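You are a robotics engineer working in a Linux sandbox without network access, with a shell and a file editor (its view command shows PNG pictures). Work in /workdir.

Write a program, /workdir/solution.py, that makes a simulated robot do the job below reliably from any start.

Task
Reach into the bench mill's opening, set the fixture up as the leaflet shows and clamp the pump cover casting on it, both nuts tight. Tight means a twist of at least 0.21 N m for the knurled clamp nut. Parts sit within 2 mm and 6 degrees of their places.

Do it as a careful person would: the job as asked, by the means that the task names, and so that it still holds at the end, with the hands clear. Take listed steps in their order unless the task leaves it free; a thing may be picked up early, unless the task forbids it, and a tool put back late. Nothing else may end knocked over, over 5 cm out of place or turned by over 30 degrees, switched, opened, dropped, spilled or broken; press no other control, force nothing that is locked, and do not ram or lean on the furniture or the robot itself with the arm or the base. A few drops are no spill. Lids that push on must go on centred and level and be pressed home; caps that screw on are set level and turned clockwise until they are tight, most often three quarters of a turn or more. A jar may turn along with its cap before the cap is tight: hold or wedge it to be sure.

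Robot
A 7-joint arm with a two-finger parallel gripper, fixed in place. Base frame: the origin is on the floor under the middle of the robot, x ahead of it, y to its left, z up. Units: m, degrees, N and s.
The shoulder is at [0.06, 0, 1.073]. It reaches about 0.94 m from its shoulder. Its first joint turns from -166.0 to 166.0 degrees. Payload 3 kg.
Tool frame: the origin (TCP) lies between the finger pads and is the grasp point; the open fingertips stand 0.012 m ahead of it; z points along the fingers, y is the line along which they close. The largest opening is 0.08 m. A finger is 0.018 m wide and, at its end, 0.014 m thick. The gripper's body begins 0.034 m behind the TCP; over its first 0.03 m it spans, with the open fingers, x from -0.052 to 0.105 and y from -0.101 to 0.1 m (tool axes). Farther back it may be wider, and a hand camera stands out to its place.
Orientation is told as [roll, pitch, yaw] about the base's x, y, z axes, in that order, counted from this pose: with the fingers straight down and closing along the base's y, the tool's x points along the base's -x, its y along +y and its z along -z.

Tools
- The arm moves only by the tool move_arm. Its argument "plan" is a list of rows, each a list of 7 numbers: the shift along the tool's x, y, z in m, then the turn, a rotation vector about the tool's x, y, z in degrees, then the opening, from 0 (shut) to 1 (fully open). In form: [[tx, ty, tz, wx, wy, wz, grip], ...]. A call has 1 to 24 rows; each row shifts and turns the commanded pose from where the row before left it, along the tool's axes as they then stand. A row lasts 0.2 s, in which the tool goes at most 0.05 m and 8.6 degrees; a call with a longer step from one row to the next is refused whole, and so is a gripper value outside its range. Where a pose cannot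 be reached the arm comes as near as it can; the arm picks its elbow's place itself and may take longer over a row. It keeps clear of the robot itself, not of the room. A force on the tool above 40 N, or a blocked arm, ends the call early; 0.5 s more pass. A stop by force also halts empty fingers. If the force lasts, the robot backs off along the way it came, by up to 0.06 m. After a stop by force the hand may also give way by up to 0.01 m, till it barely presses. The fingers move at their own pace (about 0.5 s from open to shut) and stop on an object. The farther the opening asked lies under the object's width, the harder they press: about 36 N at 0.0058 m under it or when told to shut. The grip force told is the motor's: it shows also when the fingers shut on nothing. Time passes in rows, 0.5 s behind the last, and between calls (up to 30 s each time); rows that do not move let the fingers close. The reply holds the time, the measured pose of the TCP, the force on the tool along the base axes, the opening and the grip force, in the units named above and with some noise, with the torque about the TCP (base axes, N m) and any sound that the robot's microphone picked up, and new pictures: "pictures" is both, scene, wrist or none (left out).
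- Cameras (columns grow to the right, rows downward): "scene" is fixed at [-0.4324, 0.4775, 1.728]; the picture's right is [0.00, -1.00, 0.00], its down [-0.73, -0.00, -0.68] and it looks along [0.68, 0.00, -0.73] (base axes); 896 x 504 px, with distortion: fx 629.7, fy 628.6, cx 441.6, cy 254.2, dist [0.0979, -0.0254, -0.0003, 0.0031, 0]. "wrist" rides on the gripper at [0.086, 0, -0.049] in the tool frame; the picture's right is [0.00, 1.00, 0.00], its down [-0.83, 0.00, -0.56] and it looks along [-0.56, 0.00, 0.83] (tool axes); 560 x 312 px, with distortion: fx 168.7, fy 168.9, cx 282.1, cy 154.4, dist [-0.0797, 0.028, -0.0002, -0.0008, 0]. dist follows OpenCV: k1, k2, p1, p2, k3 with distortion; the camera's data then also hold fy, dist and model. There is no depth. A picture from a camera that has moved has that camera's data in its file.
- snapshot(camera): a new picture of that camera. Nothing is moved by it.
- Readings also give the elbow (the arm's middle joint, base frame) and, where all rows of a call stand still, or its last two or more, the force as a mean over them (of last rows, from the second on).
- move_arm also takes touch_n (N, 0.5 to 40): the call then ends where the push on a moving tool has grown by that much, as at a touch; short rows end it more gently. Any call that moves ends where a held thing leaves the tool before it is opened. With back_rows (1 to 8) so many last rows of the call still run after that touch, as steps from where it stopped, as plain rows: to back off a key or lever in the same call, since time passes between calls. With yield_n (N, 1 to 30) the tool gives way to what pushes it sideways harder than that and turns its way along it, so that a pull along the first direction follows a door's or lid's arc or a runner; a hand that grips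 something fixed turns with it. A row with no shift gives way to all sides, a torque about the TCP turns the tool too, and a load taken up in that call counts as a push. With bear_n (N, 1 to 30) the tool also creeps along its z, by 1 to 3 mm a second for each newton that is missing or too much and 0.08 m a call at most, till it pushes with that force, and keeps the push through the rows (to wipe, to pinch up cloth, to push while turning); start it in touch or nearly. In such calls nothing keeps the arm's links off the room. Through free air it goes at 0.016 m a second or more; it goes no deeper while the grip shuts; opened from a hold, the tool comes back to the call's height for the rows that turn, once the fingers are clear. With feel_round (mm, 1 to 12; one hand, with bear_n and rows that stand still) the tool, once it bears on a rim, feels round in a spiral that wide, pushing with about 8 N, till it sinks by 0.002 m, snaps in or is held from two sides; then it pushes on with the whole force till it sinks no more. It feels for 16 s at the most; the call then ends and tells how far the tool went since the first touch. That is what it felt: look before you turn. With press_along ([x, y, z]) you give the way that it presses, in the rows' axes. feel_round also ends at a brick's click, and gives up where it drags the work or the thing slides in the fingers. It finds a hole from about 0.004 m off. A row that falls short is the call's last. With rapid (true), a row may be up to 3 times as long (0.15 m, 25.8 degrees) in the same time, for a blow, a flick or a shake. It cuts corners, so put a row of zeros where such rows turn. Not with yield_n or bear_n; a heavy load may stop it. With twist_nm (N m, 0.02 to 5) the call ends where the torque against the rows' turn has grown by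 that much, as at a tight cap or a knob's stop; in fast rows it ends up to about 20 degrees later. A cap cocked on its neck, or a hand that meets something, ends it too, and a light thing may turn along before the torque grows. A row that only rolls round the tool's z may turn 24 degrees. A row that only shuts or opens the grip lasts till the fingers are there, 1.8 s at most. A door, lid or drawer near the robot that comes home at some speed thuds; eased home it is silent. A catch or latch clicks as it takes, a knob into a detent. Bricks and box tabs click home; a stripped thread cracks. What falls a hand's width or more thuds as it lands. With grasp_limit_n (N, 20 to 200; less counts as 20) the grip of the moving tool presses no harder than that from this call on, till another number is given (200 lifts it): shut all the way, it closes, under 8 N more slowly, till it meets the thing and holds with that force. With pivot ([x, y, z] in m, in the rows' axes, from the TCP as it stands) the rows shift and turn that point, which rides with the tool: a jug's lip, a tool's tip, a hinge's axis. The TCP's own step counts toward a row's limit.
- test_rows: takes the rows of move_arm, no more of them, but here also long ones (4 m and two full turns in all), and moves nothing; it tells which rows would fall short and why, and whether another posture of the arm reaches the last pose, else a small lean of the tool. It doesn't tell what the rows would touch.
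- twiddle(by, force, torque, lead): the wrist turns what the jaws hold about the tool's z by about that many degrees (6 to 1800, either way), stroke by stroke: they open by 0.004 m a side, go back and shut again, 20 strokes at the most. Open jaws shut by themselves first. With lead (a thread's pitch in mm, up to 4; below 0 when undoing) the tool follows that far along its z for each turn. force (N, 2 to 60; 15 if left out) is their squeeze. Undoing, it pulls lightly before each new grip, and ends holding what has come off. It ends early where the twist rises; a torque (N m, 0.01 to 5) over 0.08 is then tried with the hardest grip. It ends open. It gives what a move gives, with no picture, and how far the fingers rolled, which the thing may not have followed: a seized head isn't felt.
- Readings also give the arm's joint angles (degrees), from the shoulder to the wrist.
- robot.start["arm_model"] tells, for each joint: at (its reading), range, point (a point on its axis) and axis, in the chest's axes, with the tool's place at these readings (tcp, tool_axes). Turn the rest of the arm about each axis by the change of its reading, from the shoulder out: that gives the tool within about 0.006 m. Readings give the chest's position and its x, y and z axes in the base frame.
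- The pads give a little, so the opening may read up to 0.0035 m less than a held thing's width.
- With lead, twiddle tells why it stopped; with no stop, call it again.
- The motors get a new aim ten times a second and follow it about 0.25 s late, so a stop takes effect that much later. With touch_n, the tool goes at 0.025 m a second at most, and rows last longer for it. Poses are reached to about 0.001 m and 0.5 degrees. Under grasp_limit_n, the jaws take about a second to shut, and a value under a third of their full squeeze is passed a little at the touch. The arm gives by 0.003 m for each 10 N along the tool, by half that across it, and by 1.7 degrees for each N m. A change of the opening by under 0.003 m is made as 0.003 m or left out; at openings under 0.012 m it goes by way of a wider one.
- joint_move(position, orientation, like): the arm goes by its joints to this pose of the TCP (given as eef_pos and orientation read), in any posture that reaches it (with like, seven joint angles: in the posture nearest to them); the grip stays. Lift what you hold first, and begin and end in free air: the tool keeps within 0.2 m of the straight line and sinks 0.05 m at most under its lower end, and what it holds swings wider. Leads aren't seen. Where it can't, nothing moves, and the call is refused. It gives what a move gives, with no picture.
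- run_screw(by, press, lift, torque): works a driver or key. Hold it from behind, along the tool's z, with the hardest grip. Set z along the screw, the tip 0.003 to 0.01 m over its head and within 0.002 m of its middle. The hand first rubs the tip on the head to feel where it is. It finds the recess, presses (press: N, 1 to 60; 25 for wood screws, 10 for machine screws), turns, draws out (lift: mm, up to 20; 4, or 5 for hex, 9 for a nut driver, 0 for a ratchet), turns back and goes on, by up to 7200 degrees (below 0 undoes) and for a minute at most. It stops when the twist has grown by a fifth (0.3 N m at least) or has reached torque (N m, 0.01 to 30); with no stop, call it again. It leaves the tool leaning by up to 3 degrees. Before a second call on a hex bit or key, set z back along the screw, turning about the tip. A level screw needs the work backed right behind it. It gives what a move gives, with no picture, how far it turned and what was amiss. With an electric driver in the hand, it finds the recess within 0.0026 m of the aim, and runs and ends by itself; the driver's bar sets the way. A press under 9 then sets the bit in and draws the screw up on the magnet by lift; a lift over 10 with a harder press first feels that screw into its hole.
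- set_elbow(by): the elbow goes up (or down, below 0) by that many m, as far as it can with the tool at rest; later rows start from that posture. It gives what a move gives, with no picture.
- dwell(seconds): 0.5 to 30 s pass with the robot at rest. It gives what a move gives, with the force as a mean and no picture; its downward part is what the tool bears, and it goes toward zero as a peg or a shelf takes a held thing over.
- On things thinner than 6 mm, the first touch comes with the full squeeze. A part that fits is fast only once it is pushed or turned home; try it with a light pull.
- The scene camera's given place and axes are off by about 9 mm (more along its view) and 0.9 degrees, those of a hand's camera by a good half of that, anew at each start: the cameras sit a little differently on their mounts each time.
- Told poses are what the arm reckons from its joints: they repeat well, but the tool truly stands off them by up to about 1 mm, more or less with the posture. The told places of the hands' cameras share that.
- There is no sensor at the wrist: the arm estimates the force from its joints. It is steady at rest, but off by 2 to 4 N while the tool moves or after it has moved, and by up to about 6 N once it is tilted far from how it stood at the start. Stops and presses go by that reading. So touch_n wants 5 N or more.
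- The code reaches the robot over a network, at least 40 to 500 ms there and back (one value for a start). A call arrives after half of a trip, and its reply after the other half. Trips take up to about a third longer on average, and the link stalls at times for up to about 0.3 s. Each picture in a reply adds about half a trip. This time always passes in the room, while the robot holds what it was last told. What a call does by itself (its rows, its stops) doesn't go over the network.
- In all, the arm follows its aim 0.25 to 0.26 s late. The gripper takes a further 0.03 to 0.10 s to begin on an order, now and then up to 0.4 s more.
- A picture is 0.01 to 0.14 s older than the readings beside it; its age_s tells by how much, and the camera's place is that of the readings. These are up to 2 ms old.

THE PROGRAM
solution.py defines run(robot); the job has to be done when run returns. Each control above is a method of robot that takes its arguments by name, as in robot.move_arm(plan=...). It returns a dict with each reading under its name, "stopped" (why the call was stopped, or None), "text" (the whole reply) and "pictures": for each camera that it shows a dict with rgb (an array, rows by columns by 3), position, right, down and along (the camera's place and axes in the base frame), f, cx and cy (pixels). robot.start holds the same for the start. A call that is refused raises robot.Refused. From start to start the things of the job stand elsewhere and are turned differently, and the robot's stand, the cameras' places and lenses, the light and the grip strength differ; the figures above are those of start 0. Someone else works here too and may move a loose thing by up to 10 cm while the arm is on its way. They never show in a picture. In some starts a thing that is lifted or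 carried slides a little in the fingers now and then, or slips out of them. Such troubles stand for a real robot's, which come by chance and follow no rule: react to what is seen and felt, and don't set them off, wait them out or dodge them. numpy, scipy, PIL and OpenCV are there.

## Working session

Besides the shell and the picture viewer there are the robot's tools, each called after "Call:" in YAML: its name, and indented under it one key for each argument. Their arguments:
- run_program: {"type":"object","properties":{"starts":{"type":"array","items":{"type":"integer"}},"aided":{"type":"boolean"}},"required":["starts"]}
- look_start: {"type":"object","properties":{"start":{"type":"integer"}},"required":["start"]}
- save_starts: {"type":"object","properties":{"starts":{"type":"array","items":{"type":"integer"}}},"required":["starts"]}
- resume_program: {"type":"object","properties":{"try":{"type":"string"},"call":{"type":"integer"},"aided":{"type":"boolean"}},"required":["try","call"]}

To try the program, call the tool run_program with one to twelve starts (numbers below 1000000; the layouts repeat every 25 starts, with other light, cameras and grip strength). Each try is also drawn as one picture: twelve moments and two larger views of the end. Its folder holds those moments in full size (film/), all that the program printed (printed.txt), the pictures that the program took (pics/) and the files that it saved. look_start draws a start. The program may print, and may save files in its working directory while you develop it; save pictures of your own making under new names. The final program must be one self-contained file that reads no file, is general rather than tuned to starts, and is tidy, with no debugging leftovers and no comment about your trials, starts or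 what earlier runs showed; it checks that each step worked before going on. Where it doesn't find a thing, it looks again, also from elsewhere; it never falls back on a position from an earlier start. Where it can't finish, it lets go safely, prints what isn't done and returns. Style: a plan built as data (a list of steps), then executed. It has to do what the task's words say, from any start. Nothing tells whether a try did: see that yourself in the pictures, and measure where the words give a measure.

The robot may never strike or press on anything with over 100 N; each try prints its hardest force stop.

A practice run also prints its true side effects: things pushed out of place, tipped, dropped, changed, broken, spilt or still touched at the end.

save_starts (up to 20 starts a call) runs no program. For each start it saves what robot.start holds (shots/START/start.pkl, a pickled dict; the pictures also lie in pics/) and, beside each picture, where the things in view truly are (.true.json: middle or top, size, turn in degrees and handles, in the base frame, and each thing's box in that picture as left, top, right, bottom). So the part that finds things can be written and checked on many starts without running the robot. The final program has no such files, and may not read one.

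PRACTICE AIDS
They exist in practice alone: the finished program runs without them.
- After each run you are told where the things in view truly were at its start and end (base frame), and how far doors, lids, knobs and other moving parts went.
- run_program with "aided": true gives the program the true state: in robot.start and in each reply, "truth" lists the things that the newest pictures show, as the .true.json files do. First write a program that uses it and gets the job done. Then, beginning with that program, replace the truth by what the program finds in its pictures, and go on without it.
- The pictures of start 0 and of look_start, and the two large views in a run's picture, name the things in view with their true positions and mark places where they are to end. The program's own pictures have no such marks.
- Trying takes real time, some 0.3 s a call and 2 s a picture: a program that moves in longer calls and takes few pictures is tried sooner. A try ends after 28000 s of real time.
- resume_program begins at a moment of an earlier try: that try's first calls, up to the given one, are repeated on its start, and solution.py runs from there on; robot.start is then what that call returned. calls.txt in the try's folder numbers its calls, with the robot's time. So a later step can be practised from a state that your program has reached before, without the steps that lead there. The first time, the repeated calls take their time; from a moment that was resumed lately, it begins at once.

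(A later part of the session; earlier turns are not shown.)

```bash
cd /workdir/dev; cat src/g_vision.py
```

```text
# ---------------------------------------------------------------- matching shapes to pictures

FREE = np.array([0.01, 0.01, 0.01, 0.3, 0.3, 0.3])
LEVEL = FREE * [1, 1, 1e-5, 1e-5, 1e-5, 1]
STEPS = np.arange(-12, 13) / 12
COMPASS = circle(1.0, 0.0, 16)[:8]


class Outline:
    """The edges of a posed shape that a view should show, and the picture's edges near them."""

    def __init__(self, shape, pose, view, blockers, search):
        eye = apply(inverse(pose), view.eye)
        middle, span, one, other = shape.edges.swapaxes(0, 1)
        facing = [((eye - middle) * normal).sum(1) > 0 for normal in (one, other)]
        rim = facing[0] != facing[1]
        keep = np.flatnonzero(rim | (facing[0] & facing[1] & shape.edge_sharp))
        keep = keep[~shape.solids.hide(eye, middle[keep])]
        points = apply(pose, middle[keep])
        shown = view.frames(points) & ~blockers.hide(view.eye, points)
        self.share = shown.mean() if len(shown) else 0.0
        keep, self.points = keep[shown], points[shown]
        if len(keep) < 8:
            self.share = 0.0
            return
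        pixels = view.project(self.points)
        self.lens = np.stack([view.project(self.points + 1e-4 * axis) - pixels
                              for axis in np.eye(3)], 2) / 1e-4
        along = np.einsum("nij,nj->ni", self.lens, span[keep] @ pose[:3, :3].T)
        outward = unit(one[keep] + other[keep])
        across = unit(along) @ [[0, 1], [-1, 0]]
        side = np.einsum("ni,nij,nj->n", across, self.lens, outward @ pose[:3, :3].T)
        across *= np.where(side < 0, -1, 1)[:, None]
        self.pull = np.einsum("ni,nij->nj", across, self.lens)
        self.weight = np.linalg.norm(along, axis=1) * np.where(rim[keep], 1.0, 0.6)
        self.offsets = STEPS * max(3.0, search * np.median(np.linalg.norm(self.pull, axis=1)))
        lines = pixels[:, None] + self.offsets[:, None] * across[:, None]
        self.likely = self.edge_profile(view, lines, across)
        if shape.painted:
            beyond = middle[keep] + 0.0008 * outward
            outer = rim[keep] & shape.edge_painted[keep] & ~shape.painted.hide(eye, 2 * beyond - eye)
            inner_ink, outer_ink = (read(view.inks[shape.colour], lines + way * across[:, None])
                                    for way in (-2, 2))
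            fits = inner_ink * (1 - 0.6 * outer_ink)
            self.likely *= np.where(outer[:, None], 0.15 + 0.85 * fits, 1)
        else:
            inside, outside = (read(view.pallor, lines + way * across[:, None]) for way in (-3, 2))
            self.likely += 0.7 * (1 - self.likely) * ramp(inside - outside, 0.02, 0.08) * rim[keep, None]
            self.likely *= 1 - 0.85 * read(view.inks["bright"], lines - 3 * across[:, None]) * rim[keep, None]

    def edge_profile(self, view, lines, across):
        """Along each line, how surely an edge of the right direction crosses there."""
        x, y = (read(slope, lines) for slope in view.slopes)
        c, s = across.T[:, :, None, None]
        power = np.maximum(((x * c + y * s) ** 2 - (y * c - x * s) ** 2).sum(2), 1e-6)
        width = 2 * int(np.ceil(1.0 / (self.offsets[1] - self.offsets[0]))) + 1
        return power / (power + 1) * (power / ndimage.maximum_filter1d(power, width, 1)) ** 4

    def agreement(self):
        near = np.exp(-0.5 * (self.offsets / 0.8) ** 2)
        return (self.likely * near).max(1)


class Matcher:
    """Fits poses of a shape to the edges in some views."""

    def __init__(self, world, shape, views, hiding=()):
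        self.shape, self.views = shape, views
        fixed = world.solids.each + [planes for part in hiding for planes in part.planes()]
        self.blockers = [Solids(view.hand + fixed) for view in views]

    def outlines(self, pose, search):
        outlines = [Outline(self.shape, pose, view, blockers, search)
                    for view, blockers in zip(self.views, self.blockers)]
        return [outline for outline in outlines if outline.share > 0.15]

    def share(self, pose):
        """How much of the shape is in plain view, summed over the views."""
        return sum(outline.share for outline in self.outlines(pose, 0.0))

    def score(self, pose):
        """The share of the shape's edges that the pictures bear out, on all of its sides."""
        outlines = self.outlines(pose, 0.0)
        if not outlines:
            return 0.0
        shares = np.array([o.share for o in outlines])
        pulls = [(unit(o.pull) @ COMPASS.T) ** 2 * o.weight[:, None] / o.weight.sum() for o in outlines]
        borne = np.array([o.agreement() @ p for o, p in zip(outlines, pulls)])
        shown = np.array([p.sum(0) for p in pulls])
        weakest_side = np.min(shares @ borne / (shares @ shown))
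        each_view = np.exp(np.average(np.log(borne.sum(1) / shown.sum(1) + 0.01), weights=shares))
        return float((weakest_side + each_view) / 2 * min(1.0, shares.sum() / 0.6))

    def colour_covered(self, pose):
        """How much of the shape's colour in the pictures falls within its silhouette."""
        total = 0.0
        for view in self.views:
            ink = view.inks[self.shape.colour]
            inside = np.zeros(ink.shape, np.uint8)
            for lump in self.shape.lumps:
                cv2.fillConvexPoly(inside, cv2.convexHull(np.int32(view.project(apply(pose, lump)).round())), 1)
            total += (ink[inside > 0] - 0.25).sum()
        return max(total, 0.0)

    def refine(self, pose, freedom, searches, axes=np.eye(3)):
        """Moves a pose onto the pictures' edges; freedom gives its play along and about axes."""
        for search in searches:
            outlines = self.outlines(pose, search)
            if not outlines:
                break
            middle = apply(pose, self.shape.middle)
            lever = np.vstack([np.c_[o.pull @ axes, np.cross(o.points - middle, o.pull) @ axes]
                               for o in outlines]) * freedom
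            likely = np.vstack([o.likely for o in outlines])
            offsets = np.vstack([np.tile(o.offsets, (len(o.likely), 1)) for o in outlines])
            weight = np.concatenate([o.weight for o in outlines])
            step = np.zeros(6)
            for spread in (0.6, 0.45, 0.35, 0.28, 0.22, 0.22):
                sigma = spread * offsets[:, -1:]
                belief = likely * np.exp(-0.5 * ((offsets - (lever @ step)[:, None]) / sigma) ** 2)
                total = belief.sum(1) + 1e-9
                trust = weight * total / (total + 0.5) / sigma[:, 0] ** 2
                aim = (belief * offsets).sum(1) / total
                step = np.linalg.solve((lever.T * trust) @ lever + 4 * np.eye(6), lever.T @ (trust * aim))
            move = (step * freedom).reshape(2, 3) @ axes.T
            pose = shift(middle + move[0]) @ twist(move[1]) @ shift(-middle) @ pose
        return pose


def posed(shape, middle, yaw=0.0, tilt=0.0, roll=0.0):
    return shift(middle) @ turn(Z, yaw) @ turn(Y, tilt) @ turn(X, roll) @ shift(-shape.middle)


def set_on(shape, pose, floor):
    """The pose moved up or down until the shape's lowest point is at a height."""
    return shift(0, 0, floor - apply(pose, shape.corners)[:, 2].min()) @ pose


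def uneven(world, point, radius, others=()):
    """Whether anything near a point could keep a part from resting level."""
    around = np.vstack([point + circle(radius * k, 0, 16) for k in (0.5, 1.0)])
    return bool(np.ptp(world.floor_under(around)) > 0 or abs(point[1] - BENCH_RIGHT) < radius
                or any(np.linalg.norm((peg - point)[:2]) < radius + 0.004 for peg in world.pegs)
                or any(part.distance(around).min() < 0.002 for part in others))


def misfit(world, shape, pose, others):
    """How far a pose sinks into the furniture or other parts, or floats over them."""
    points = apply(pose, shape.points)
    if shape in SPIGOTED and lean_of(pose) < 45 and world.sockets_near(apply(pose, SPIGOT_LENGTH * Z), 0.006):
        points = points[shape.points[:, 2] > SPIGOT_LENGTH - 0.0001]
    lowest = min(thing.distance(points).min() for thing in (world, *others))
    for peg in world.pegs if shape is WASHER else ():
        if np.linalg.norm((peg - apply(pose, shape.middle))[:2]) < PEG_SHOULDER:
            return 0.0 if np.linalg.norm(peg - pose[:3, 3]) < 0.004 and lean_of(pose) < 1 else PEG_SHOULDER
    return abs(float(lowest))


def settled(world, shape, point, yaw):
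    """The leaning pose in which a flat part comes to lie lowest with its middle over a point."""
    poses = np.array([posed(shape, point, way, lean) @ turn(Z, yaw - way)
                      for way, lean in product(range(0, 360, 30), (15, 30, 45, 60))])
    points = shape.points @ poses[:, :3, :3].swapaxes(1, 2) + poses[:, None, :3, 3]
    x, y, z = np.moveaxis(points, -1, 0)
    walls = np.interp(x, *np.transpose(WALL_PROFILE)) * (np.abs(np.abs(y) - MILL_SIDE + WALL / 2) < WALL / 2)
    lifts = (np.maximum(world.floor_under(points), walls) - z).max(1)
    return shift(0, 0, lifts.min()) @ poses[lifts.argmin()]


def resting_poses(world, shape, point, others):
    """How a shape might rest at a point: pairs of a pose and the play that it has."""
    floors = set(world.floor_under(point + circle(0.007, 0, 8)).tolist())
    tops = [apply(part.pose, lump) for part in others if part.fitted for lump in part.shape.lumps]
    floors |= {round(top[:, 2].max(), 4) for top in tops
               if np.linalg.norm((top - point)[:, :2], axis=1).min() < max(shape.reach, np.ptp(top[:, 0]) / 2)}
    pegs = {peg[2] for peg in world.pegs if shape is WASHER and np.linalg.norm((peg - point)[:2]) < 0.01}
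    yaws = range(0, 360, 30 if shape.spins else 20)
    level, leaning = [(0, 0, 0)] if shape.spins else [(yaw, 0, 0) for yaw in yaws], []
    if shape in (*SPIGOTED, NUT):
        level += [(yaw, 90, 0) for yaw in yaws] + [(0, 180, 0)] * (shape in (PAD, NUT))
    if shape is NUT:
        level += [(yaw, 46, 0) for yaw in yaws]
        leaning = [(yaw, tilt, 0) for yaw in range(0, 360, 45) for tilt in (45, 135)]
    if shape is WASHER:
        leaning = [(yaw, 40, 0) for yaw in range(0, 360, 45)]
    if shape is CLAMP:
        level += [(yaw, 0, 90) for yaw in yaws]
        leaning = [(yaw, 0, roll) for yaw in yaws for roll in (-42, 42)]
    poses = [(set_on(shape, posed(shape, point, *angles), height), LEVEL)
             for height, angles in product(pegs or floors, level)]
    if uneven(world, point, shape.reach, others):
        poses += [(set_on(shape, posed(shape, point, *angles), height), FREE)
                  for height, angles in product(floors, leaning)]
        nearby = () if shape.spins else [point, *(point + circle(shape.reach / 3, 0, 4))]
        poses += [(settled(world, shape, place, yaw), FREE) for place, yaw in product(nearby, yaws)]
    for mouth in world.sockets_near(point, 0.016) if shape in SPIGOTED else ():
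        poses.append((shift(mouth - SPIGOT_LENGTH * Z), LEVEL))
        poses += [(shift(mouth) @ turn(Z, yaw) @ turn(Y, 20) @ shift(0, 0, -0.007), FREE) for yaw in yaws[::2]]
    if shape is PIN:
        poses += [(pose @ shift(0, 0, along), freedom) for pose, freedom in poses
                  for along in (-0.013, 0.013) if lean_of(pose) > 45]
    return poses


def alike(shape, one, other, distance, angle):
    """Whether two poses of a shape have about the same middle and the same axis."""
    apart = np.linalg.norm(apply(one, shape.middle) - apply(other, shape.middle))
    return apart < distance and angle_between(one[:, 2], other[:, 2]) < angle


def foot_lead(view, pose):
    """How much bigger a lying post's foot shows in a view than its tip; below 0 if it is smaller."""
    sight = unit(view.eye - pose[:3, 3])
    offsets, across = np.linspace(-0.008, 0.008, 33), np.cross(pose[:3, 2], sight)
    clear = 0.008 - 0.003 * abs(sight @ pose[:3, 2]) / np.linalg.norm(across)
    light, sizes = np.sqrt(view.rgb + 10).mean(2), []
    for end in (pose, pose @ END_FOR_END):
        rows = apply(end, np.outer(np.linspace(0.0005, clear, 8), Z))
        patch = view.sample(light, rows[:, None] + np.outer(offsets, unit(across)))
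        ground = np.linspace(patch[:, :4].mean(1), patch[:, -4:].mean(1), len(offsets), axis=1)
        flanks = (np.abs(offsets) + 0.002) * (np.abs(offsets) < 0.006)
        sizes.append((np.minimum(np.abs(patch - ground), 2) @ flanks).mean() + 1e-6)
    return max(clear, 0) * np.log(sizes[0] / sizes[1])


def match(world, shape, point, views, others=(), earlier=()):
    """The part of a shape that best explains the pictures near a point.

    Earlier poses are tried too, and are trusted to have something to rest on.
    """
    others = [part for part in others if part.distance(point) < 0.08]
    matcher = Matcher(world, shape, views, others)

    def rated(pose, level, leeway=0.0025):
        excess = max(0, misfit(world, shape, pose, others) - leeway)
        excess += 0.01 * any(mirage.shape is shape and alike(shape, mirage.pose, pose, 0.006, 30)
                             for mirage in world.mirages)
        edge_on = all(abs(unit(view.eye - pose[:3, 3]) @ pose[:3, 2]) < 0.35 for view in views)
        excess += 0.01 * (shape is WASHER and not level and edge_on)
        return Part(shape, pose, matcher.score(pose) - 40 * excess - (300 * excess) ** 2, level)

    wide = max(0.007, shape.reach / 2.5)
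    trials = [rated(matcher.refine(pose, freedom, [wide, wide / 2]), freedom is LEVEL, 0.006)
              for pose, freedom in resting_poses(world, shape, point, others)]
    trials.sort(key=lambda part: -part.score)
    found = []
    for trial in [t for t in trials if t.level][:4] + [t for t in trials if not t.level][:3]:
        pose = matcher.refine(trial.pose, LEVEL if trial.level else FREE, [wide / 2, 0.003, 0.0])
        if trial.level:
            found.append(rated(pose, True))
        if uneven(world, apply(pose, shape.middle), shape.reach, others) and not (shape is WASHER and trial.level):
            found.append(rated(matcher.refine(pose, FREE, [0.006, 0.003, 0.0, 0.0]), False))
    for part in earlier:
        pose = matcher.refine(part.pose, LEVEL if part.level else FREE, [0.004, 0.002, 0.0])
        found.append(rated(pose, part.level, 1.0 if gap_between(pose, part.pose)[0] < 0.004 else 0.0025))
    merits = np.array([part.score for part in found])
    if shape.painted and shape.spins:
        covered = np.array([matcher.colour_covered(part.pose) for part in found])
        merits += 0.3 * covered / (covered.max() + 1)
    best = found[merits.argmax()]
    slight = (0.003, 10) if shape is NUT else (0.004, 15) if shape.spins else (0.003, 3.5)
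    plain = [part.level and (merit > merits.max() - 0.03 or alike(shape, part.pose, best.pose, *slight))
             for part, merit in zip(found, merits)]
    best = found[np.argmax(merits + 100 * np.array(plain))]
    lying = 45 < lean_of(best.pose) < 135
    if shape is POST and lying and sum(foot_lead(view, best.pose) for view in views) < 0:
        best.pose = best.pose @ END_FOR_END
    return best


def ink_maps(world, views, grid):
    """For each colour, how well the views agree that it is at each point of a grid."""
    sums, weights = {}, np.full(grid.shape[:2], 10.0)
    for view in views:
        distance = np.linalg.norm(grid - view.eye, axis=-1)
        shown = view.frames(grid) & (distance < 0.4)
        if shown.any():
            shown[shown] = ~Solids(view.hand + world.solids.each).hide(view.eye, grid[shown])
        weight = shown / np.maximum(distance, 0.2) ** 4
        weights += weight
        for colour, ink in view.inks.items():
            sums[colour] = sums.get(colour, 0) + weight * view.sample(ink, grid)
    return {colour: np.float32(total / weights) for colour, total in sums.items()}


def blobs(ink, grid, size):
    """Points of a grid where an ink gathers in spots of about a size, the clearest first."""
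    cells = size / (grid[1, 0, 0] - grid[0, 0, 0])
    near, around = (cv2.GaussianBlur(ink, (0, 0), cells * k) for k in (0.6, 1.8))
    spots = near - 0.7 * around
    peaks = (spots == ndimage.maximum_filter(spots, int(cells) * 2 + 3)) & (spots > 0.04)
    return grid[peaks][np.argsort(-spots[peaks])]


def best_views(world, views, point, count=3):
    """The nearest views that show a point."""
    shown = [view for view in views if view.frames(point)
             and not Solids(view.hand + world.solids.each).hide(view.eye, point)[0]]
    return sorted(shown, key=lambda view: np.linalg.norm(view.eye - point))[:count]


def find_boards(world, views):
    """Fits the two loose parts boards, which lie left and right of the mill."""
    world.boards = []
    world.rebuild()
    grid = level_grid(np.arange(-0.33, 0.14, 0.005), np.arange(-0.56, 0.56, 0.005), BOARD_Z)
    white = cv2.GaussianBlur(ink_maps(world, views, grid)["white"], (0, 0), 10)
    for shape, side in ((LEFT_BOARD, 1), (RIGHT_BOARD, -1)):
        point = grid.reshape(-1, 3)[np.argmax(white * (side * grid[..., 1] > MILL_SIDE))]
        matcher = Matcher(world, shape, best_views(world, views, point, 4))
        poses = [matcher.refine(shift(point[0], point[1], BENCH_Z) @ turn(Z, yaw), LEVEL,
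                                [0.03, 0.02, 0.008, 0.003, 0.0]) for yaw in range(-45, 46, 15)]
        pose = max(poses, key=matcher.score)
        if matcher.score(pose) > 0.2:
            world.boards.append(Part(shape, pose, matcher.score(pose)))
    world.rebuild()


def bench_colour(views):
    """The logarithm of the bench's colour, from a strip of it that is mostly bare."""
    strip = level_grid(np.arange(-0.24, 0.1, 0.01), np.arange(0.42, 0.55, 0.01), BENCH_Z)
    return np.log(np.median(np.vstack([view.sample(view.rgb, strip)[view.frames(strip)]
                                       for view in views]), 0) + 12)


class Chart:
    """Where some views show each colour of part, on the bench and perhaps in the mill."""

    def __init__(self, world, views, inside_mill):
        self.world, self.inside_mill = world, inside_mill
        self.grid = level_grid(np.arange(-0.29, 0.2, 0.003), np.arange(-0.58, 0.62, 0.003), 0.0)
        floor = world.floor_under(self.grid)
        self.grid[..., 2] = floor + 0.012
        self.searched = (((floor <= BOARD_Z) | inside_mill) & (self.grid[..., 0] > BENCH_FRONT - 0.003)
                         & (world.distance(self.grid + 0.006 * Z) > 0.002))
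        self.inks = ink_maps(world, views, self.grid)
        for colour, shade in (("grey", self.inks["light"]), ("black", 1 - self.inks["light"])):
            self.inks[colour] *= np.where(floor > BOARD_Z, shade, 1)

    def spots(self, shape):
        """Points where a part of a shape may be, the likeliest first."""
        size = shape.reach / (1.5 if shape is CASTING else 2.5) if shape.painted else 0.009
        points = [point for point in blobs(self.inks[shape.colour] * self.searched, self.grid, size)
                  if all(part.distance(point) > 0.005 for part in self.world.parts)]
        marks = self.world.pegs + self.world.sockets + [np.r_[xy, PLATE_Z] for xy in STUDS]
        marks += [corner for board in self.world.boards for corner in apply(board.pose, board.shape.corners)]
        if not shape.painted:
            points.sort(key=lambda p: any(np.linalg.norm((mark - p)[:2]) < 0.011 for mark in marks))
        strays = [np.clip(np.linalg.norm((point - self.world.last_loss)[:2]), 0.05, 0.25) for point in points]
        points = [points[k] for k in np.argsort((np.arange(len(points)) + 2) * strays)]
        if shape is WASHER:
            points = [peg + 0.003 * Z for peg in self.world.pegs] + points
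        return points
```

```bash
cd /workdir/dev; cat src/l_job.py src/k_work.py
```

```text
# ---------------------------------------------------------------- the steps

NUT_TORQUE, TIGHT_ENOUGH = 0.4, 0.3
THREAD_PITCH, THREAD_LENGTH = 1.25, 0.008
THICKEST_TIP = 0.0085
ATTEMPTS = 10


def loose_parts(hand, shape):
    """The parts of a shape that are still to be fitted, those with the most room first."""
    def room(part):
        above = hand.world.part_room(part, shift(0, 0, 0.02) @ part.pose)[0]
        on_fixture = part.middle[2] > PLATE_Z
        return above - lean_of(part.pose) / 5000 + on_fixture
    return sorted((p for p in hand.world.parts if p.shape is shape and not p.fitted), key=room)[::-1]


def move_aside(hand, part, aside):
    """Moves a part into the open by the surest means that will do; gives whether one did."""
    carry = plan_tidying(Planner(hand, part), aside) or plan_moving(hand, part)
    stroke = (not carry or carry.grasp.doubt > 0.5) and plan_shoving(hand, part)
    note("tidy", carry and carry.grasp.rough, carry and carry.grasp.doubt, carry and carry.cost, carry and lean_of(carry.end), stroke and stroke.pressing, stroke and stroke.cost)
    if stroke:
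        shove(hand, part, stroke)
    elif carry:
        take(hand, part, carry)
        put_down(hand, carry.end)
    return bool(stroke or carry)


def clear_way(hand, part):
    """Moves aside a loose part that is in the way of another; gives whether there was one."""
    near = [p for p in others_than(hand.world, part) if not p.fitted and p.distance(part.middle) < 0.11]
    near.sort(key=lambda p: (not plan_tidying(Planner(hand, part, [p]), aside=True), p.distance(part.middle)))
    for other in near:
        look_again(hand, other)
        if move_aside(hand, other, aside=True):
            return True
    return False


def fetch(hand, step):
    """Takes a part so that it can go straight to its place, tidying first where that is needed."""
    for _ in range(10):
        parts = loose_parts(hand, step.shape)
        if not parts:
            raise Lost(f"no loose {step.shape.name} has been found")
        for part in parts:
            look_again(hand, part)
            carry = Planner(hand, part, centred=True).carry_to(spins_of(step.shape, step.seat))
            note("plan", part.shape.name, part.middle * 1e3, lean_of(part.pose), part.score, carry and carry.cost)
            if carry:
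                take(hand, part, carry)
                return part, carry.end
        if not (any(move_aside(hand, part, aside=False) for part in parts)
                or any(clear_way(hand, part) for part in parts)):
            raise Lost(f"no way was found to take the {step.shape.name}", parts[0])
    raise Trouble(f"the {step.shape.name} could not be set upright")


def fit(hand, step):
    """Puts a part into its place on the fixture."""
    part, end = fetch(hand, step)
    if not work_home(hand, end, step.lead_in):
        raise Trouble(f"the {step.shape.name} would not go home")
    let_go(hand)
    if not sits_at(hand, part, step.seat):
        raise Trouble(f"the {step.shape.name} does not sit in its place")
    if step.shape is POST and gauge_top(hand, part) > THICKEST_TIP:
        part.pose = part.pose @ END_FOR_END
        move_aside(hand, part, aside=False)
        raise Trouble("the heel post stood on its head")
    part.fitted = True


def twist_reached(stopped):
    """The torque that a reason for the end of twiddling vouches for."""
    told = re.search(r"at about ([\d.]+) N m", stopped)
    return NUT_TORQUE if "torque asked for" in stopped else float(told[1]) if told else 0.0


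def tighten(hand, step):
    """Runs a nut down its stud until the twist says that it is tight."""
    nut = min((p for p in hand.world.parts if p.shape is NUT), key=lambda p: gap_between(p.pose, step.seat)[0])
    place, stopped = step.seat[:3, 3] + 0.021 * Z, None
    hand.set_opening(NUT.grips[0, 2] + 0.012)
    hand.travel(hand_at(place + 0.035 * Z))
    for _ in range(8):
        if hand.line(hand_at(place, heading_of(-hand.pose[:, 0])), step=0.003, touch_n=8):
            raise Trouble("the hand met something on its way to the nut")
        stopped = hand.call("twiddle", by=1800, force=15, torque=NUT_TORQUE, lead=THREAD_PITCH)
        if stopped:
            break
    hand.line(backed_off(hand.commanded, APPROACH), step=0.01)
    if twist_reached(stopped or "") < TIGHT_ENOUGH:
        raise Trouble(f"the nut did not come tight: {stopped}")
    if not sits_at(hand, nut, step.seat):
        raise Trouble("the nut is not down on its washer")


@dataclass
class Step:
    """An action on a part, its pose afterward, and how far above that it meets the fixture."""
    name: str
    action: callable
    shape: Shape
    seat: np.ndarray
    lead_in: float = 0.0


def seat(xy, height, heading=0.0):
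    return shift(*xy, PLATE_Z + height) @ turn(Z, heading)


SIDES = ("left", "right")
PLAN = [
    *[Step(f"{where} rest pad", fit, PAD, seat(xy, -0.010), 0.010)
      for where, xy in zip((*SIDES, "front"), PAD_HOLES)],
    *[Step(f"{side} locating pin", fit, PIN, seat(xy, -0.010), 0.010) for side, xy in zip(SIDES, PIN_HOLES)],
    *[Step(f"{side} heel post", fit, POST, seat(xy, -0.010), 0.010) for side, xy in zip(SIDES, POST_HOLES)],
    Step("casting", fit, CASTING, seat((-0.0075, 0), 0.014), 0.017),
    *[Step(f"{side} strap clamp", fit, CLAMP, seat((0, y), 0.022, heading), 0.033)
      for side, y, heading in zip(SIDES, (0.087, -0.087), (-90, 90))],
    *[Step(f"{side} washer", fit, WASHER, seat(xy, 0.034), 0.021) for side, xy in zip(SIDES, STUDS)],
    *[Step(f"{side} nut on its stud", fit, NUT, seat(xy, 0.039 + THREAD_LENGTH), 0.008)
      for side, xy in zip(SIDES, STUDS)],
    *[Step(f"{side} nut tight", tighten, NUT, seat(xy, 0.039)) for side, xy in zip(SIDES, STUDS)],
]


def put_aside(hand):
    """Puts the held part down in the open, or failing that right under the hand."""
    part = hand.held
    hand.line(shift(0, 0, 0.02) @ hand.commanded, step=0.004, touch_n=15)
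    part.pose = hand.pose @ hand.in_hand
    ends, costs = open_places(hand, part)
    costs += stand_costs(hand, ends @ inverse(hand.in_hand), hand.held_width + 0.005, (part,))
    for k in np.argsort(costs)[:min(4, np.isfinite(costs).sum())]:
        try:
            return put_down(hand, ends[k], beyond=0.02)
        except Lost:
            raise
        except Trouble:
            continue
    hand.line(shift(0, 0, BENCH_Z - hand.pose[2, 3]) @ hand.commanded, step=0.003, touch_n=6)
    let_go(hand)


def make_safe(hand):
    """Leaves the hand empty, open and in free air."""
    if hand.held:
        put_aside(hand)
    else:
        hand.set_opening(hand.opening + 0.008 * (hand.grip == 0))
        hand.line(backed_off(hand.commanded, 0.03), step=0.005, touch_n=15)


def recover(hand, trouble, afresh):
    """Frees the hand and finds what has been lost, or afresh all parts that lie about."""
    world = hand.world
    make_safe(hand)
    if afresh:
        world.parts = [part for part in world.parts if part.fitted or part.middle[2] > PLATE_Z]
    if isinstance(trouble, Lost) and trouble.part:
        world.parts, world.last_loss = others_than(world, trouble.part), trouble.part.middle
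    if afresh or isinstance(trouble, Lost):
        take_stock(hand)


def carry_out(hand, step):
    """Does a step, mending what goes wrong on the way."""
    trouble = None
    for attempt in range(ATTEMPTS):
        try:
            if trouble:
                recover(hand, trouble, afresh=attempt % 4 == 0)
            step.action(hand, step)
            return
        except Trouble as error:
            trouble = error
            print(f"{step.name}: {error}")
    raise GiveUp(str(trouble))


def run(robot):
    hand, to_do = Hand(robot, World()), list(PLAN)
    try:
        take_bearings(hand)
        take_stock(hand)
        while to_do:
            carry_out(hand, to_do[0])
            to_do.pop(0)
        print("The fixture is set up and the casting is clamped.")
    except (GiveUp, Trouble) as reason:
        print(f"Stopped: {reason}. Not done: {', '.join(step.name for step in to_do)}.")
    try:
        make_safe(hand)
        hand.travel(hand_at((-0.2, 0.0, 1.0)))
    except (GiveUp, Trouble) as reason:
        print(f"The arm stays where it is: {reason}.")
# ---------------------------------------------------------------- handling one part

SEEN_SCORE, HELD_SCORE = 0.25, 0.22
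SLIDING = np.array([0.0003, 0.0005, 0.01, 1e-6, 1e-6, 1e-6])
STILL = [[0.0] * 7] * 2


def others_than(world, part):
    return [other for other in world.parts if other is not part]


def look_again(hand, part):
    """Measures a loose part from close by."""
    found = examine(hand, part.shape, part.middle, others_than(hand.world, part), [part])
    if found.score < CLOSE_SCORE - 0.04:
        raise Lost(f"the {part.shape.name} is no longer where it was", part)
    part.pose, part.score, part.level = found.pose, found.score, found.level


def widest_opening(hand, pose, width, without):
    """The opening for passing round a part that leaves the most room on both sides of the fingers."""
    spares = np.arange(0.005, 0.0181, 0.001)
    rooms = [min(spare / 2, *hand.world.hand_room(backed_off([pose] * 2, np.c_[[0.004, 0.02]]),
                                                  width + spare, without)) for spare in spares]
    return width + spares[np.argmax(np.round(rooms, 4))]


def suspect(part, what):
    """Raises a trouble that rests on one picture, but only once, as the part is then looked at closely."""
    if what not in part.suspicions:
        part.suspicions.add(what)
        raise Trouble(f"the {part.shape.name} {what}")


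def last_look(hand, part, pose):
    """A part's pose as checked from where the hand stands, if it shows from there."""
    view = hand.look()
    matcher = Matcher(hand.world, part.shape, [view], others_than(hand.world, part))
    if matcher.share(pose) < 0.55:
        return pose
    grazing = (1 - unit(view.eye - part.middle)[2] ** 2) ** 2
    seen = matcher.refine(pose, LEVEL + np.r_[0.001 * grazing * Z, 0, 0, 0], [0.003, 0.0])
    if part.shape.spins:
        seen = seen @ turn(Z, heading_of((inverse(seen) @ pose)[:, 0]))
    note("last", matcher.share(pose), matcher.score(seen), gap_between(seen, pose)[0] * 1e3)
    if matcher.score(seen) < SEEN_SCORE or gap_between(seen, pose)[0] > 0.004:
        suspect(part, "does not lie as it did")
        return pose
    seen[2, 3] = pose[2, 3]
    return between(pose, seen, 2)[0]


def descend(hand, goal, leeway=0.003):
    """Brings the hand down from just above a pose that is close to things."""
    hand.line(backed_off(goal, 0.025), touch_n=8)
    hand.line(goal, step=0.003, touch_n=7)
    if gap_between(hand.pose, goal)[0] > leeway:
        hand.world.snags.append(goal)
        raise Trouble("the hand met something on its way down")


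def take(hand, part, carry):
    """Picks a part up."""
    grasp = carry.grasp
    hand.set_opening(widest_opening(hand, carry.start @ grasp.tool, grasp.width, (part,)))
    hand.travel(backed_off(carry.start @ grasp.tool, APPROACH))
    pose = last_look(hand, part, carry.start)
    descend(hand, pose @ grasp.tool)
    in_hand = inverse(hand.pose) @ pose
    hand.set_opening(0.0)
    if hand.opening < SHUT and part.score < PLAIN_SCORE and not grasp.rough:
        hand.world.mirages.append(part)
        raise Lost(f"there was no {part.shape.name} between the fingers", part)
    if hand.opening < SHUT or not (grasp.rough or -0.004 < hand.opening - grasp.width < 0.002):
        hand.world.snags.append(pose @ grasp.tool)
        raise Trouble(f"the fingers did not close on the {part.shape.name} as they should")
    centring = inverse(grasp.tool)[1, 3] - in_hand[1, 3]
    hand.held, hand.held_width, hand.in_hand = part, hand.opening + 0.001, shift(0, centring, 0) @ in_hand
    hand.line(shift(0, 0, 0.03) @ hand.commanded, step=0.01)


def shove(hand, part, stroke):
    """Draws a part over the surface that it lies on."""
    hand.set_opening(0.0 if stroke.pressing else FULL_OPENING)
    hand.travel(backed_off(stroke.start, APPROACH))
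    descend(hand, stroke.start, leeway=0.005)
    if stroke.pressing:
        hand.press(plan=STILL * 4)
        pulled = shift(stroke.end[:3, 3] - stroke.start[:3, 3]) @ hand.commanded
        hand.press(plan=hand.rows_to(between(hand.commanded, pulled, 24)))
    else:
        hand.line(stroke.end, step=0.004, touch_n=15)
    part.pose = shift(*(hand.pose - stroke.start)[:2, 3], 0) @ part.pose
    hand.line(backed_off(hand.commanded, APPROACH), step=0.01)
    hand.set_opening(0.04)


def check_hold(hand):
    """Looks whether the held part still lies between the fingers as it did, and notes a slide."""
    part, view = hand.held, hand.look()
    matcher = Matcher(hand.world, part.shape, [view])
    believed, closing = view.tool @ hand.in_hand, view.tool[:3, 1]
    down = unit(closing * closing[2] - Z)
    axes = np.c_[np.cross(closing, down), closing, down]
    poses = [matcher.refine(shift(slide * down) @ believed, SLIDING, [0.002, 0.0, 0.0], axes)
             for slide in (0.0, 0.003, 0.006, 0.009)]
    scores = [matcher.score(pose) for pose in poses]
    slide = (poses[np.argmax(scores)] - believed)[:3, 3] @ down
    note("hold", part.shape.name, matcher.share(believed), np.array(scores), slide * 1e3)
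    if abs(hand.opening + 0.001 - hand.held_width) > 0.003:
        raise Trouble(f"the {part.shape.name} has turned in the fingers")
    if max(scores) < HELD_SCORE and matcher.share(believed) > 0.3:
        suspect(part, "has shifted in the fingers")
    elif slide > 0.004 and max(scores) > 1.35 * scores[0]:
        hand.in_hand = inverse(view.tool) @ shift(slide * down) @ believed


def bring_over(hand, end, height):
    """Carries the held part to a height over the pose in which it is to be left."""
    over = shift(0, 0, height) @ end
    hand.travel(over @ inverse(hand.in_hand))
    check_hold(hand)
    hand.line(over @ inverse(hand.in_hand), touch_n=8)


def height_over(hand, end):
    return (hand.pose @ hand.in_hand)[2, 3] - end[2, 3]


def lower(hand, end, beyond):
    """Lowers the held part gently until it touches, or is a little beyond a pose."""
    hand.line(shift(0, 0, -beyond) @ end @ inverse(hand.in_hand), step=0.002, touch_n=6)


def let_go(hand):
    """Opens the fingers where they are and draws them back."""
    part, hand.held = hand.held, None
    part.pose = hand.pose @ hand.in_hand
    hand.set_opening(min(widest_opening(hand, hand.pose, hand.opening + 0.001, (part,)), hand.opening + 0.013))
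    hand.line(backed_off(hand.commanded, APPROACH), step=0.01)


def put_down(hand, end, beyond=0.004):
    hand.travel(shift(0, 0, 0.02) @ end @ inverse(hand.in_hand))
    lower(hand, end, beyond)
    let_go(hand)


def work_home(hand, end, lead_in):
    """Lowers the held part into its place, feeling round for the fit; gives whether it is home."""
    entered = min(lead_in - 0.004, 0.006)
    for spiral in (3, 6):
        bring_over(hand, end, lead_in + 0.012)
        lower(hand, end, 0.001)
        for _ in range(3):
            before = height_over(hand, end)
            if before < 0.0015:
                return True
            if before < entered:
                hand.press(plan=STILL * 3)
            else:
                hand.press(plan=STILL, feel_round=spiral)
            if height_over(hand, end) > before - 0.001:
                break
        if height_over(hand, end) < entered:
            return True
        hand.line(shift(0, 0, lead_in + 0.012 - height_over(hand, end)) @ hand.commanded, step=0.004)
    return False


def gauge_top(hand, post):
    """The width of a standing post's upper end, taken between the fingers."""
    places = np.array([hand_at(apply(post.pose, (0, 0, 0.034 + FINGERTIP)), yaw) for yaw in range(0, 360, 30)])
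    place = places[stand_costs(hand, places, 0.02, (post,)).argmin()]
    hand.set_opening(0.02)
    hand.travel(backed_off(place, APPROACH))
    descend(hand, place)
    hand.set_opening(0.0)
    width = hand.opening + 0.001
    hand.set_opening(0.02)
    hand.line(backed_off(hand.commanded, APPROACH), step=0.01)
    return width


def riding_high(world, part, views, others):
    """A part as it is if it stands clearly higher than its match has it, or else the match."""
    matcher = Matcher(world, part.shape, views, others)
    pose = matcher.refine(shift(0, 0, 0.004) @ part.pose, FREE, [0.004, 0.002, 0.0, 0.0])
    raised = Part(part.shape, pose, matcher.score(pose))
    return raised if raised.middle[2] > part.middle[2] + 0.003 and raised.score > 1.3 * part.score else part


def sits_at(hand, part, pose):
    """Whether a pose is what best explains pictures of a part from two or three sides."""
    shape, world, others = part.shape, hand.world, others_than(hand.world, part)
    middle, views = apply(pose, shape.middle), [hand.look()]
    for _ in range(2):
        views.append(hand.look_at(middle, 0.12, away_from=middle - views[-1].eye, steepest=40))
        found = match(world, shape, middle, views, others, [Part(shape, pose, level=True)])
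        found = riding_high(world, found, views, others)
        turned = not shape.spins and gap_between(found.pose, pose)[1] > 4
        note("seat", shape.name, found.score, (found.middle - middle) * 1e3, lean_of(found.pose), turned)
        if found.score > SEEN_SCORE and alike(shape, found.pose, pose, 0.003, 6) and not turned:
            part.pose = pose
            return True
    if found.score > SEEN_SCORE:
        part.pose, part.level = found.pose, found.level
    return False
```

```bash
cd /workdir/dev; cat src/h_hand.py; cat src/a_head.py src/b_model.py; grep -n last_loss src/*.py
```

```text
# ---------------------------------------------------------------- moving

ROOMY = 0.012
TALLEST_PART = 0.041


class Hand:
    """The robot's tool, moved in the station frame along ways that are checked first."""

    def __init__(self, robot, world):
        self.robot, self.world = robot, world
        self.reply = robot.start
        self.arm = Arm(robot.start)
        self.rig = Rig(np.eye(4))
        self.rig.told_mount = inverse(self.pose) @ self.view_of(robot.start, "wrist").told
        self.aim = self.pose
        self.grip = 1.0
        self.held = None
        self.held_width = 0.0
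        self.in_hand = np.eye(4)

    @property
    def pose(self):
        pose = shift(self.reply["eef_pos"])
        pose[:3, :3] = Rotation.from_euler("xyz", self.reply["orientation"], degrees=True).as_matrix()
        return self.rig.base @ pose @ FINGERS_DOWN

    @property
    def joints(self):
        return np.array(self.reply["joint angles"], float)

    @property
    def opening(self):
        return self.reply["finger_gap"]

    def view_of(self, reply, camera):
        view = View(reply["pictures"][camera], self.rig, camera == "wrist")
        view.opening = self.opening
        return view

    def look(self, camera="wrist"):
        return self.view_of(self.robot.snapshot(camera=camera), camera)

    def call(self, control, goal=None, **arguments):
        """Uses a control of the robot, and notes the pose (base frame) that it is left aiming at."""
        self.reply = getattr(self.robot, control)(**arguments)
        reached = goal is not None and not self.reply["stopped"]
        self.aim = inverse(self.rig.base) @ (goal if reached else self.pose)
        if self.held and self.opening < SHUT:
            part, self.held = self.held, None
            part.pose = self.pose @ self.in_hand
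            raise Lost(f"the {part.shape.name} left the fingers", part)
        return self.reply["stopped"]

    @property
    def commanded(self):
        return self.rig.base @ self.aim

    def rows_to(self, poses):
        rows, last = [], self.commanded
        for pose in poses:
            step = inverse(last) @ pose
            rows.append([*step[:3, 3].tolist(), *np.degrees(rotvec_of(step)).tolist(), self.grip])
            last = pose
        return rows

    def line(self, goal, step=0.03, **options):
        """Goes straight to a pose; gives why it stopped early, or None."""
        while True:
            distance, angle = gap_between(self.commanded, goal)
            count = int(max(distance / step, angle / 8)) + 1
            poses = between(self.commanded, goal, count)[:24]
            stopped = self.call("move_arm", poses[-1], plan=self.rows_to(poses), **options)
            if stopped or count <= 24:
                return stopped

    def set_opening(self, opening, **options):
        self.grip = float(np.clip(opening / FULL_OPENING, 0, 1))
        return self.call("move_arm", self.commanded, plan=[[0, 0, 0, 0, 0, 0, self.grip]], **options)

    def press(self, **options):
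        """Moves with the tool bearing straight down."""
        return self.call("move_arm", bear_n=10, press_along=(-self.pose[2, :3]).tolist(), **options)

    def posture(self, poses):
        """Joint angles for poses, and their room to the joint limits."""
        self.arm.base = self.rig.base
        return self.arm.solve(poses)

    def link_room(self, joints):
        self.arm.base = self.rig.base
        return (self.world.distance(self.arm.spheres(joints)) - self.arm.radii).min(1)

    def room_along(self, postures):
        """The room of hand, links and held part at each of some postures."""
        links = self.link_room(postures)
        poses = self.arm.tools(postures)
        room = np.minimum(links, self.world.hand_room(poses, self.opening, (self.held,)))
        if self.held:
            room = np.minimum(room, self.world.part_room(self.held, poses @ self.in_hand))
        return room

    def way_is_free(self, postures, margin):
        """Whether joint moves through postures keep a margin, or what room their ends have."""
        steps = [np.linspace(a, b, int(np.abs(b - a).max() / 1.5) + 3)
                 for a, b in zip(postures, postures[1:])]
        way = np.vstack(steps)
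        room = self.room_along(way)
        tools = self.arm.tools(way)
        lower_end = tools[[0, -1], 2, 3].min()
        if tools[:, 2, 3].min() < lower_end - (0.04 if lower_end > 0.85 else 0.006):
            return False
        if self.held and tools[:, 0, 3].min() < min(*tools[[0, -1], 0, 3], BENCH_FRONT + 0.05) - 0.005:
            return False
        needed = np.full(len(way), margin)
        for end in (0, -1):
            gone = np.linalg.norm(tools[:, :3, 3] - tools[end, :3, 3], axis=1)
            needed = np.minimum(needed, max(room[end] - 0.002, 0.0005) + 0.15 * gone)
        return bool((room >= needed)[1:].all())

    def way_out(self, pose):
        """A pose, then others that lead in straight legs to where the arm has room all round."""
        way, lengths = [pose], np.arange(0, 0.16, 0.012)
        for directions in ([Z], [Y, -Y, -X, unit(Z + Y), unit(Z - Y), unit(Z - X)], [Z]):
            poses = np.array([shift(d * length) @ way[-1] for d in directions for length in lengths])
            postures, limits = self.posture(poses)
            room = np.where(limits > 1, self.room_along(postures), -1).reshape(len(directions), -1)
            passable = np.minimum.accumulate(room, 1) > np.minimum(room[:, :1], 0.004) - 0.001
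            best = np.argmax(np.where(passable, np.minimum(room, ROOMY) - 0.02 * lengths, -1))
            if best % len(lengths):
                way.append(poses[best])
            if room.flat[best] >= ROOMY - 0.001:
                break
        return way

    @staticmethod
    def ways_between(start, goal):
        """Lists of poses by which to go from one pose to another, the plainest first."""
        def raised(pose, z, back):
            outward = np.sign(pose[1, 3]) * (MILL_SIDE < abs(pose[1, 3]) < MILL_SIDE + 0.1)
            return shift(-back, outward * back / 2, max(z - pose[2, 3], 0.02)) @ pose
        yield [goal]
        for z, back in product((0.0, 0.86, 0.92, 0.98, 1.06), (0.0, 0.07)):
            over_start, over_goal = raised(start, z, back), raised(goal, z, back)
            yield [over_goal, goal]
            yield [over_start, goal]
            yield [over_start, over_goal, goal]
            middle = (over_start[:3, 3] + over_goal[:3, 3]) / 2
            middle[0] = min(middle[0], -0.1)
            yield [over_start, hand_at(middle + 0.03 * Z), over_goal, goal]

    def travel(self, goal):
        """Goes through free air to a pose, in the elbow-up posture."""
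        way_in = self.way_out(goal)[::-1]
        for pose in self.way_out(self.commanded)[1:]:
            if self.line(pose, step=0.015):
                raise Trouble("the arm was stopped on its way out")
        self.cross_to(way_in[0])
        for pose in way_in[1:]:
            if self.line(pose, step=0.005, touch_n=10):
                raise Trouble("the arm was stopped on its way in")

    def cross_to(self, goal):
        refused = 0
        for margin, way in product((0.014, 0.006), self.ways_between(self.pose, goal)):
            postures, limits = self.posture(way)
            if refused < 6 and limits.min() > 0.5 and self.way_is_free([self.joints, *postures], margin):
                try:
                    for pose, joints in zip(way, postures):
                        self.swing(pose, joints)
                    return
                except self.robot.Refused:
                    refused += 1
        self.world.snags.append(goal)
        raise Trouble("no free way for the arm")

    def swing(self, pose, joints):
        local = inverse(self.rig.base) @ pose @ FINGERS_DOWN
        angles = Rotation.from_matrix(local[:3, :3]).as_euler("xyz", degrees=True)
        stopped = self.call("joint_move", pose, position=local[:3, 3].tolist(),
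                            orientation=angles.tolist(), like=joints.tolist())
        if stopped:
            raise Trouble(f"the arm was stopped on its way: {stopped}")

    def viewpoints(self, target, distance, away_from=None, steepest=0.0):
        """Tool poses from which the hand camera sees a point, the best first."""
        poses, costs = [], []
        mount = self.rig.mount
        for yaw in range(-120, 181, 20):
            for pitch in (-15, 0, 17, 34):
                for slant in (-20, 0, 12):
                    pose = hand_at((0, 0, 0), yaw, pitch)
                    sight = (pose @ mount @ turn(X, -slant))[:3, 2]
                    pose[:3, 3] = target - distance * sight - (pose @ mount)[:3, 3]
                    cost = abs(angle_between(sight, -Z) - steepest) / 25 + abs(slant) / 40
                    apart = 90 if away_from is None else angle_between(sight, away_from)
                    if apart > 12:
                        poses.append(pose)
                        costs.append(cost + max(0, 45 - apart) / 8)
        poses, costs = np.array(poses), np.array(costs)
        own = hand_points(round(self.opening, 3)) @ poses[:, :3, :3].swapaxes(1, 2) + poses[:, None, :3, 3]
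        height = own[..., 2] - np.minimum(self.world.floor_under(own), BOARD_Z)
        eyes = (poses @ mount)[:, :3, 3]
        hidden = self.world.solids.hide(target + 0.009 * unit(eyes - target), eyes)
        good = ~hidden & (height.min(1) > TALLEST_PART + 0.003)
        poses, costs = poses[good], costs[good]
        if not len(poses):
            return []
        joints, limits = self.posture(poses)
        room = np.minimum(self.world.hand_room(poses, self.opening), self.link_room(joints))
        costs += np.abs(joints - self.joints).max(1) / 90 + np.maximum(0, 15 - limits) / 15
        return [poses[k] for k in np.argsort(costs) if limits[k] > 3 and room[k] > 0.012]

    def look_at(self, target, distance, away_from=None, steepest=0.0):
        """A picture of a point from about a distance, or from farther off if need be."""
        for farther in (0.0, 0.02, 0.045, 0.09, 0.16):
            for pose in self.viewpoints(np.asarray(target), distance + farther, away_from, steepest)[:3]:
                try:
                    self.travel(pose)
                    return self.look()
                except Trouble:
                    continue
        raise Trouble("no place to look from")


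PLATE_VIEWS = [((-0.07, 0.0, 0.98), 0, 0), ((-0.03, 0.02, 0.94), 55, -12),
               ((-0.04, 0.0, 0.93), 0, 22), ((-0.03, -0.02, 0.94), -55, -12),
               ((-0.04, 0.0, 0.925), 0, -5)]


def spot_plate(hand):
    """Finds the plate roughly, turning the hand and looking again until it shows."""
    views = [hand.view_of(hand.robot.start, camera) for camera in ("wrist", "scene")]
    for turns in range(8):
        for view in views:
            score, plate = find_plate(view)
            if score > 5.0:
                hand.rig.base = inverse(plate) @ hand.rig.base
                return
        place = hand.pose[:3, 3]
        toward = unit((place - hand.arm.shoulder) * (1, 1, 0))
        swing = turn(Z, (0, 30, -60, -30, 120, 30, -180, 90)[turns])
        place = hand.arm.shoulder + 0.33 * swing[:3, :3] @ toward + 0.12 * Z
        hand.line(hand_at(place, heading_of(place - hand.arm.shoulder)))
        views = [hand.look("wrist"), hand.look("scene")]
    raise GiveUp("the fixture plate was not found")


def take_bearings(hand):
    """Finds the fixture plate exactly and calibrates the hand camera on its rings."""
    spot_plate(hand)
    for attempt in range(3):
        views = []
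        for place, yaw, pitch in PLATE_VIEWS:
            hand.travel(hand_at(np.add(place, 0.015 * attempt * Z), yaw + 8 * attempt, pitch))
            views.append(hand.look())
            score, plate = find_plate(views[0]) if len(views) == 1 else (0, None)
            if score > 5.0:
                hand.rig.base = inverse(plate) @ hand.rig.base
        rings, error = calibrate(hand.rig, views)
        if rings >= 20 and error < 0.3:
            return views
    raise GiveUp("the fixture plate could not be measured")


"""Sets up the pump cover fixture in the bench mill and clamps the casting on it.

All poses are 4 x 4 matrices in the station frame: its origin is on the floor under
the point midway between the fixture's studs, x points into the mill, y to the left.
A part's own frame has its origin in the middle of its foot and z along its axis.
"""
import re
from contextlib import suppress
from dataclasses import dataclass, field
from functools import cached_property, lru_cache, partial
from itertools import product

import cv2
import numpy as np
from scipy import ndimage
from scipy.optimize import least_squares
from scipy.spatial import ConvexHull, cKDTree
from scipy.spatial.transform import Rotation

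# ---------------------------------------------------------------- the station

BENCH_Z, BOARD_Z, TRAY_Z, PLATE_Z, STUD_TOP = 0.730, 0.745, 0.760, 0.835, 0.8895
BENCH_FRONT, BENCH_RIGHT = -0.257, -0.43
MILL_SIDE, WALL = 0.205, 0.010
# The chip tray, its lip, the saddle, the way cover, the table and the fixture plate:
# the span in x, half the width and the span in z of each.
MILL_BLOCKS = [((-0.157, 0.5), MILL_SIDE, (BENCH_Z, TRAY_Z)),
               ((-0.157, -0.150), MILL_SIDE, (TRAY_Z, 0.790)),
               ((-0.1025, 0.0875), 0.110, (TRAY_Z, 0.785)),
               ((0.0775, 0.5), 0.075, (TRAY_Z, 0.805)),
               ((-0.0925, 0.0775), 0.171, (0.785, 0.815)),
               ((-0.076, 0.060), 0.146, (0.815, PLATE_Z))]
WALL_PROFILE = [(-0.155, 0.73), (-0.155, 0.804), (0.085, 0.861), (0.14, 0.97), (0.17, 1.2), (0.17, 1.6)]
# The leaflet's stand: the nearest that its lower right corner gets, its heading, and its face.
LEAFLET_CORNER, LEAFLET_HEADING = (0.165, 0.230, BENCH_Z), 14
LEAFLET_FACE = np.array([(0, 0, 0), (0.150, 0, 0.260), (0.150, 0.42, 0.260), (0, 0.42, 0)])
PAD_HOLES = [(0.0, 0.051), (0.0, -0.051), (-0.045, 0.0)]
PIN_HOLES = [(-0.036, 0.036), (-0.036, -0.036)]
POST_HOLES = [(0.0, 0.116), (0.0, -0.116)]
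STUDS = [(0.0, 0.086), (0.0, -0.086)]
RINGS = np.array([(x, y, PLATE_Z + 0.0007) for x, y in PAD_HOLES + PIN_HOLES + POST_HOLES])
SPIGOT_LENGTH = 0.010
RING_RADII = (0.0053, 0.011)
WASHER_PEGS = [(-0.0856, 0.03, 0.023), (-0.0856, -0.03, 0.023)]
PEG_SHOULDER = 0.008

# ---------------------------------------------------------------- the robot

STRAIGHT_ELBOW = 28.0
FULL_OPENING, SHUT = 0.08, 0.003
FINGERTIP = 0.012

src/e_world.py:87:        self.last_loss = np.full(3, np.inf)
src/g_vision.py:349:        strays = [np.clip(np.linalg.norm((point - self.world.last_loss)[:2]), 0.05, 0.25) for point in points]
src/l_job.py:165:        world.parts, world.last_loss = others_than(world, trouble.part), trouble.part.middle
```

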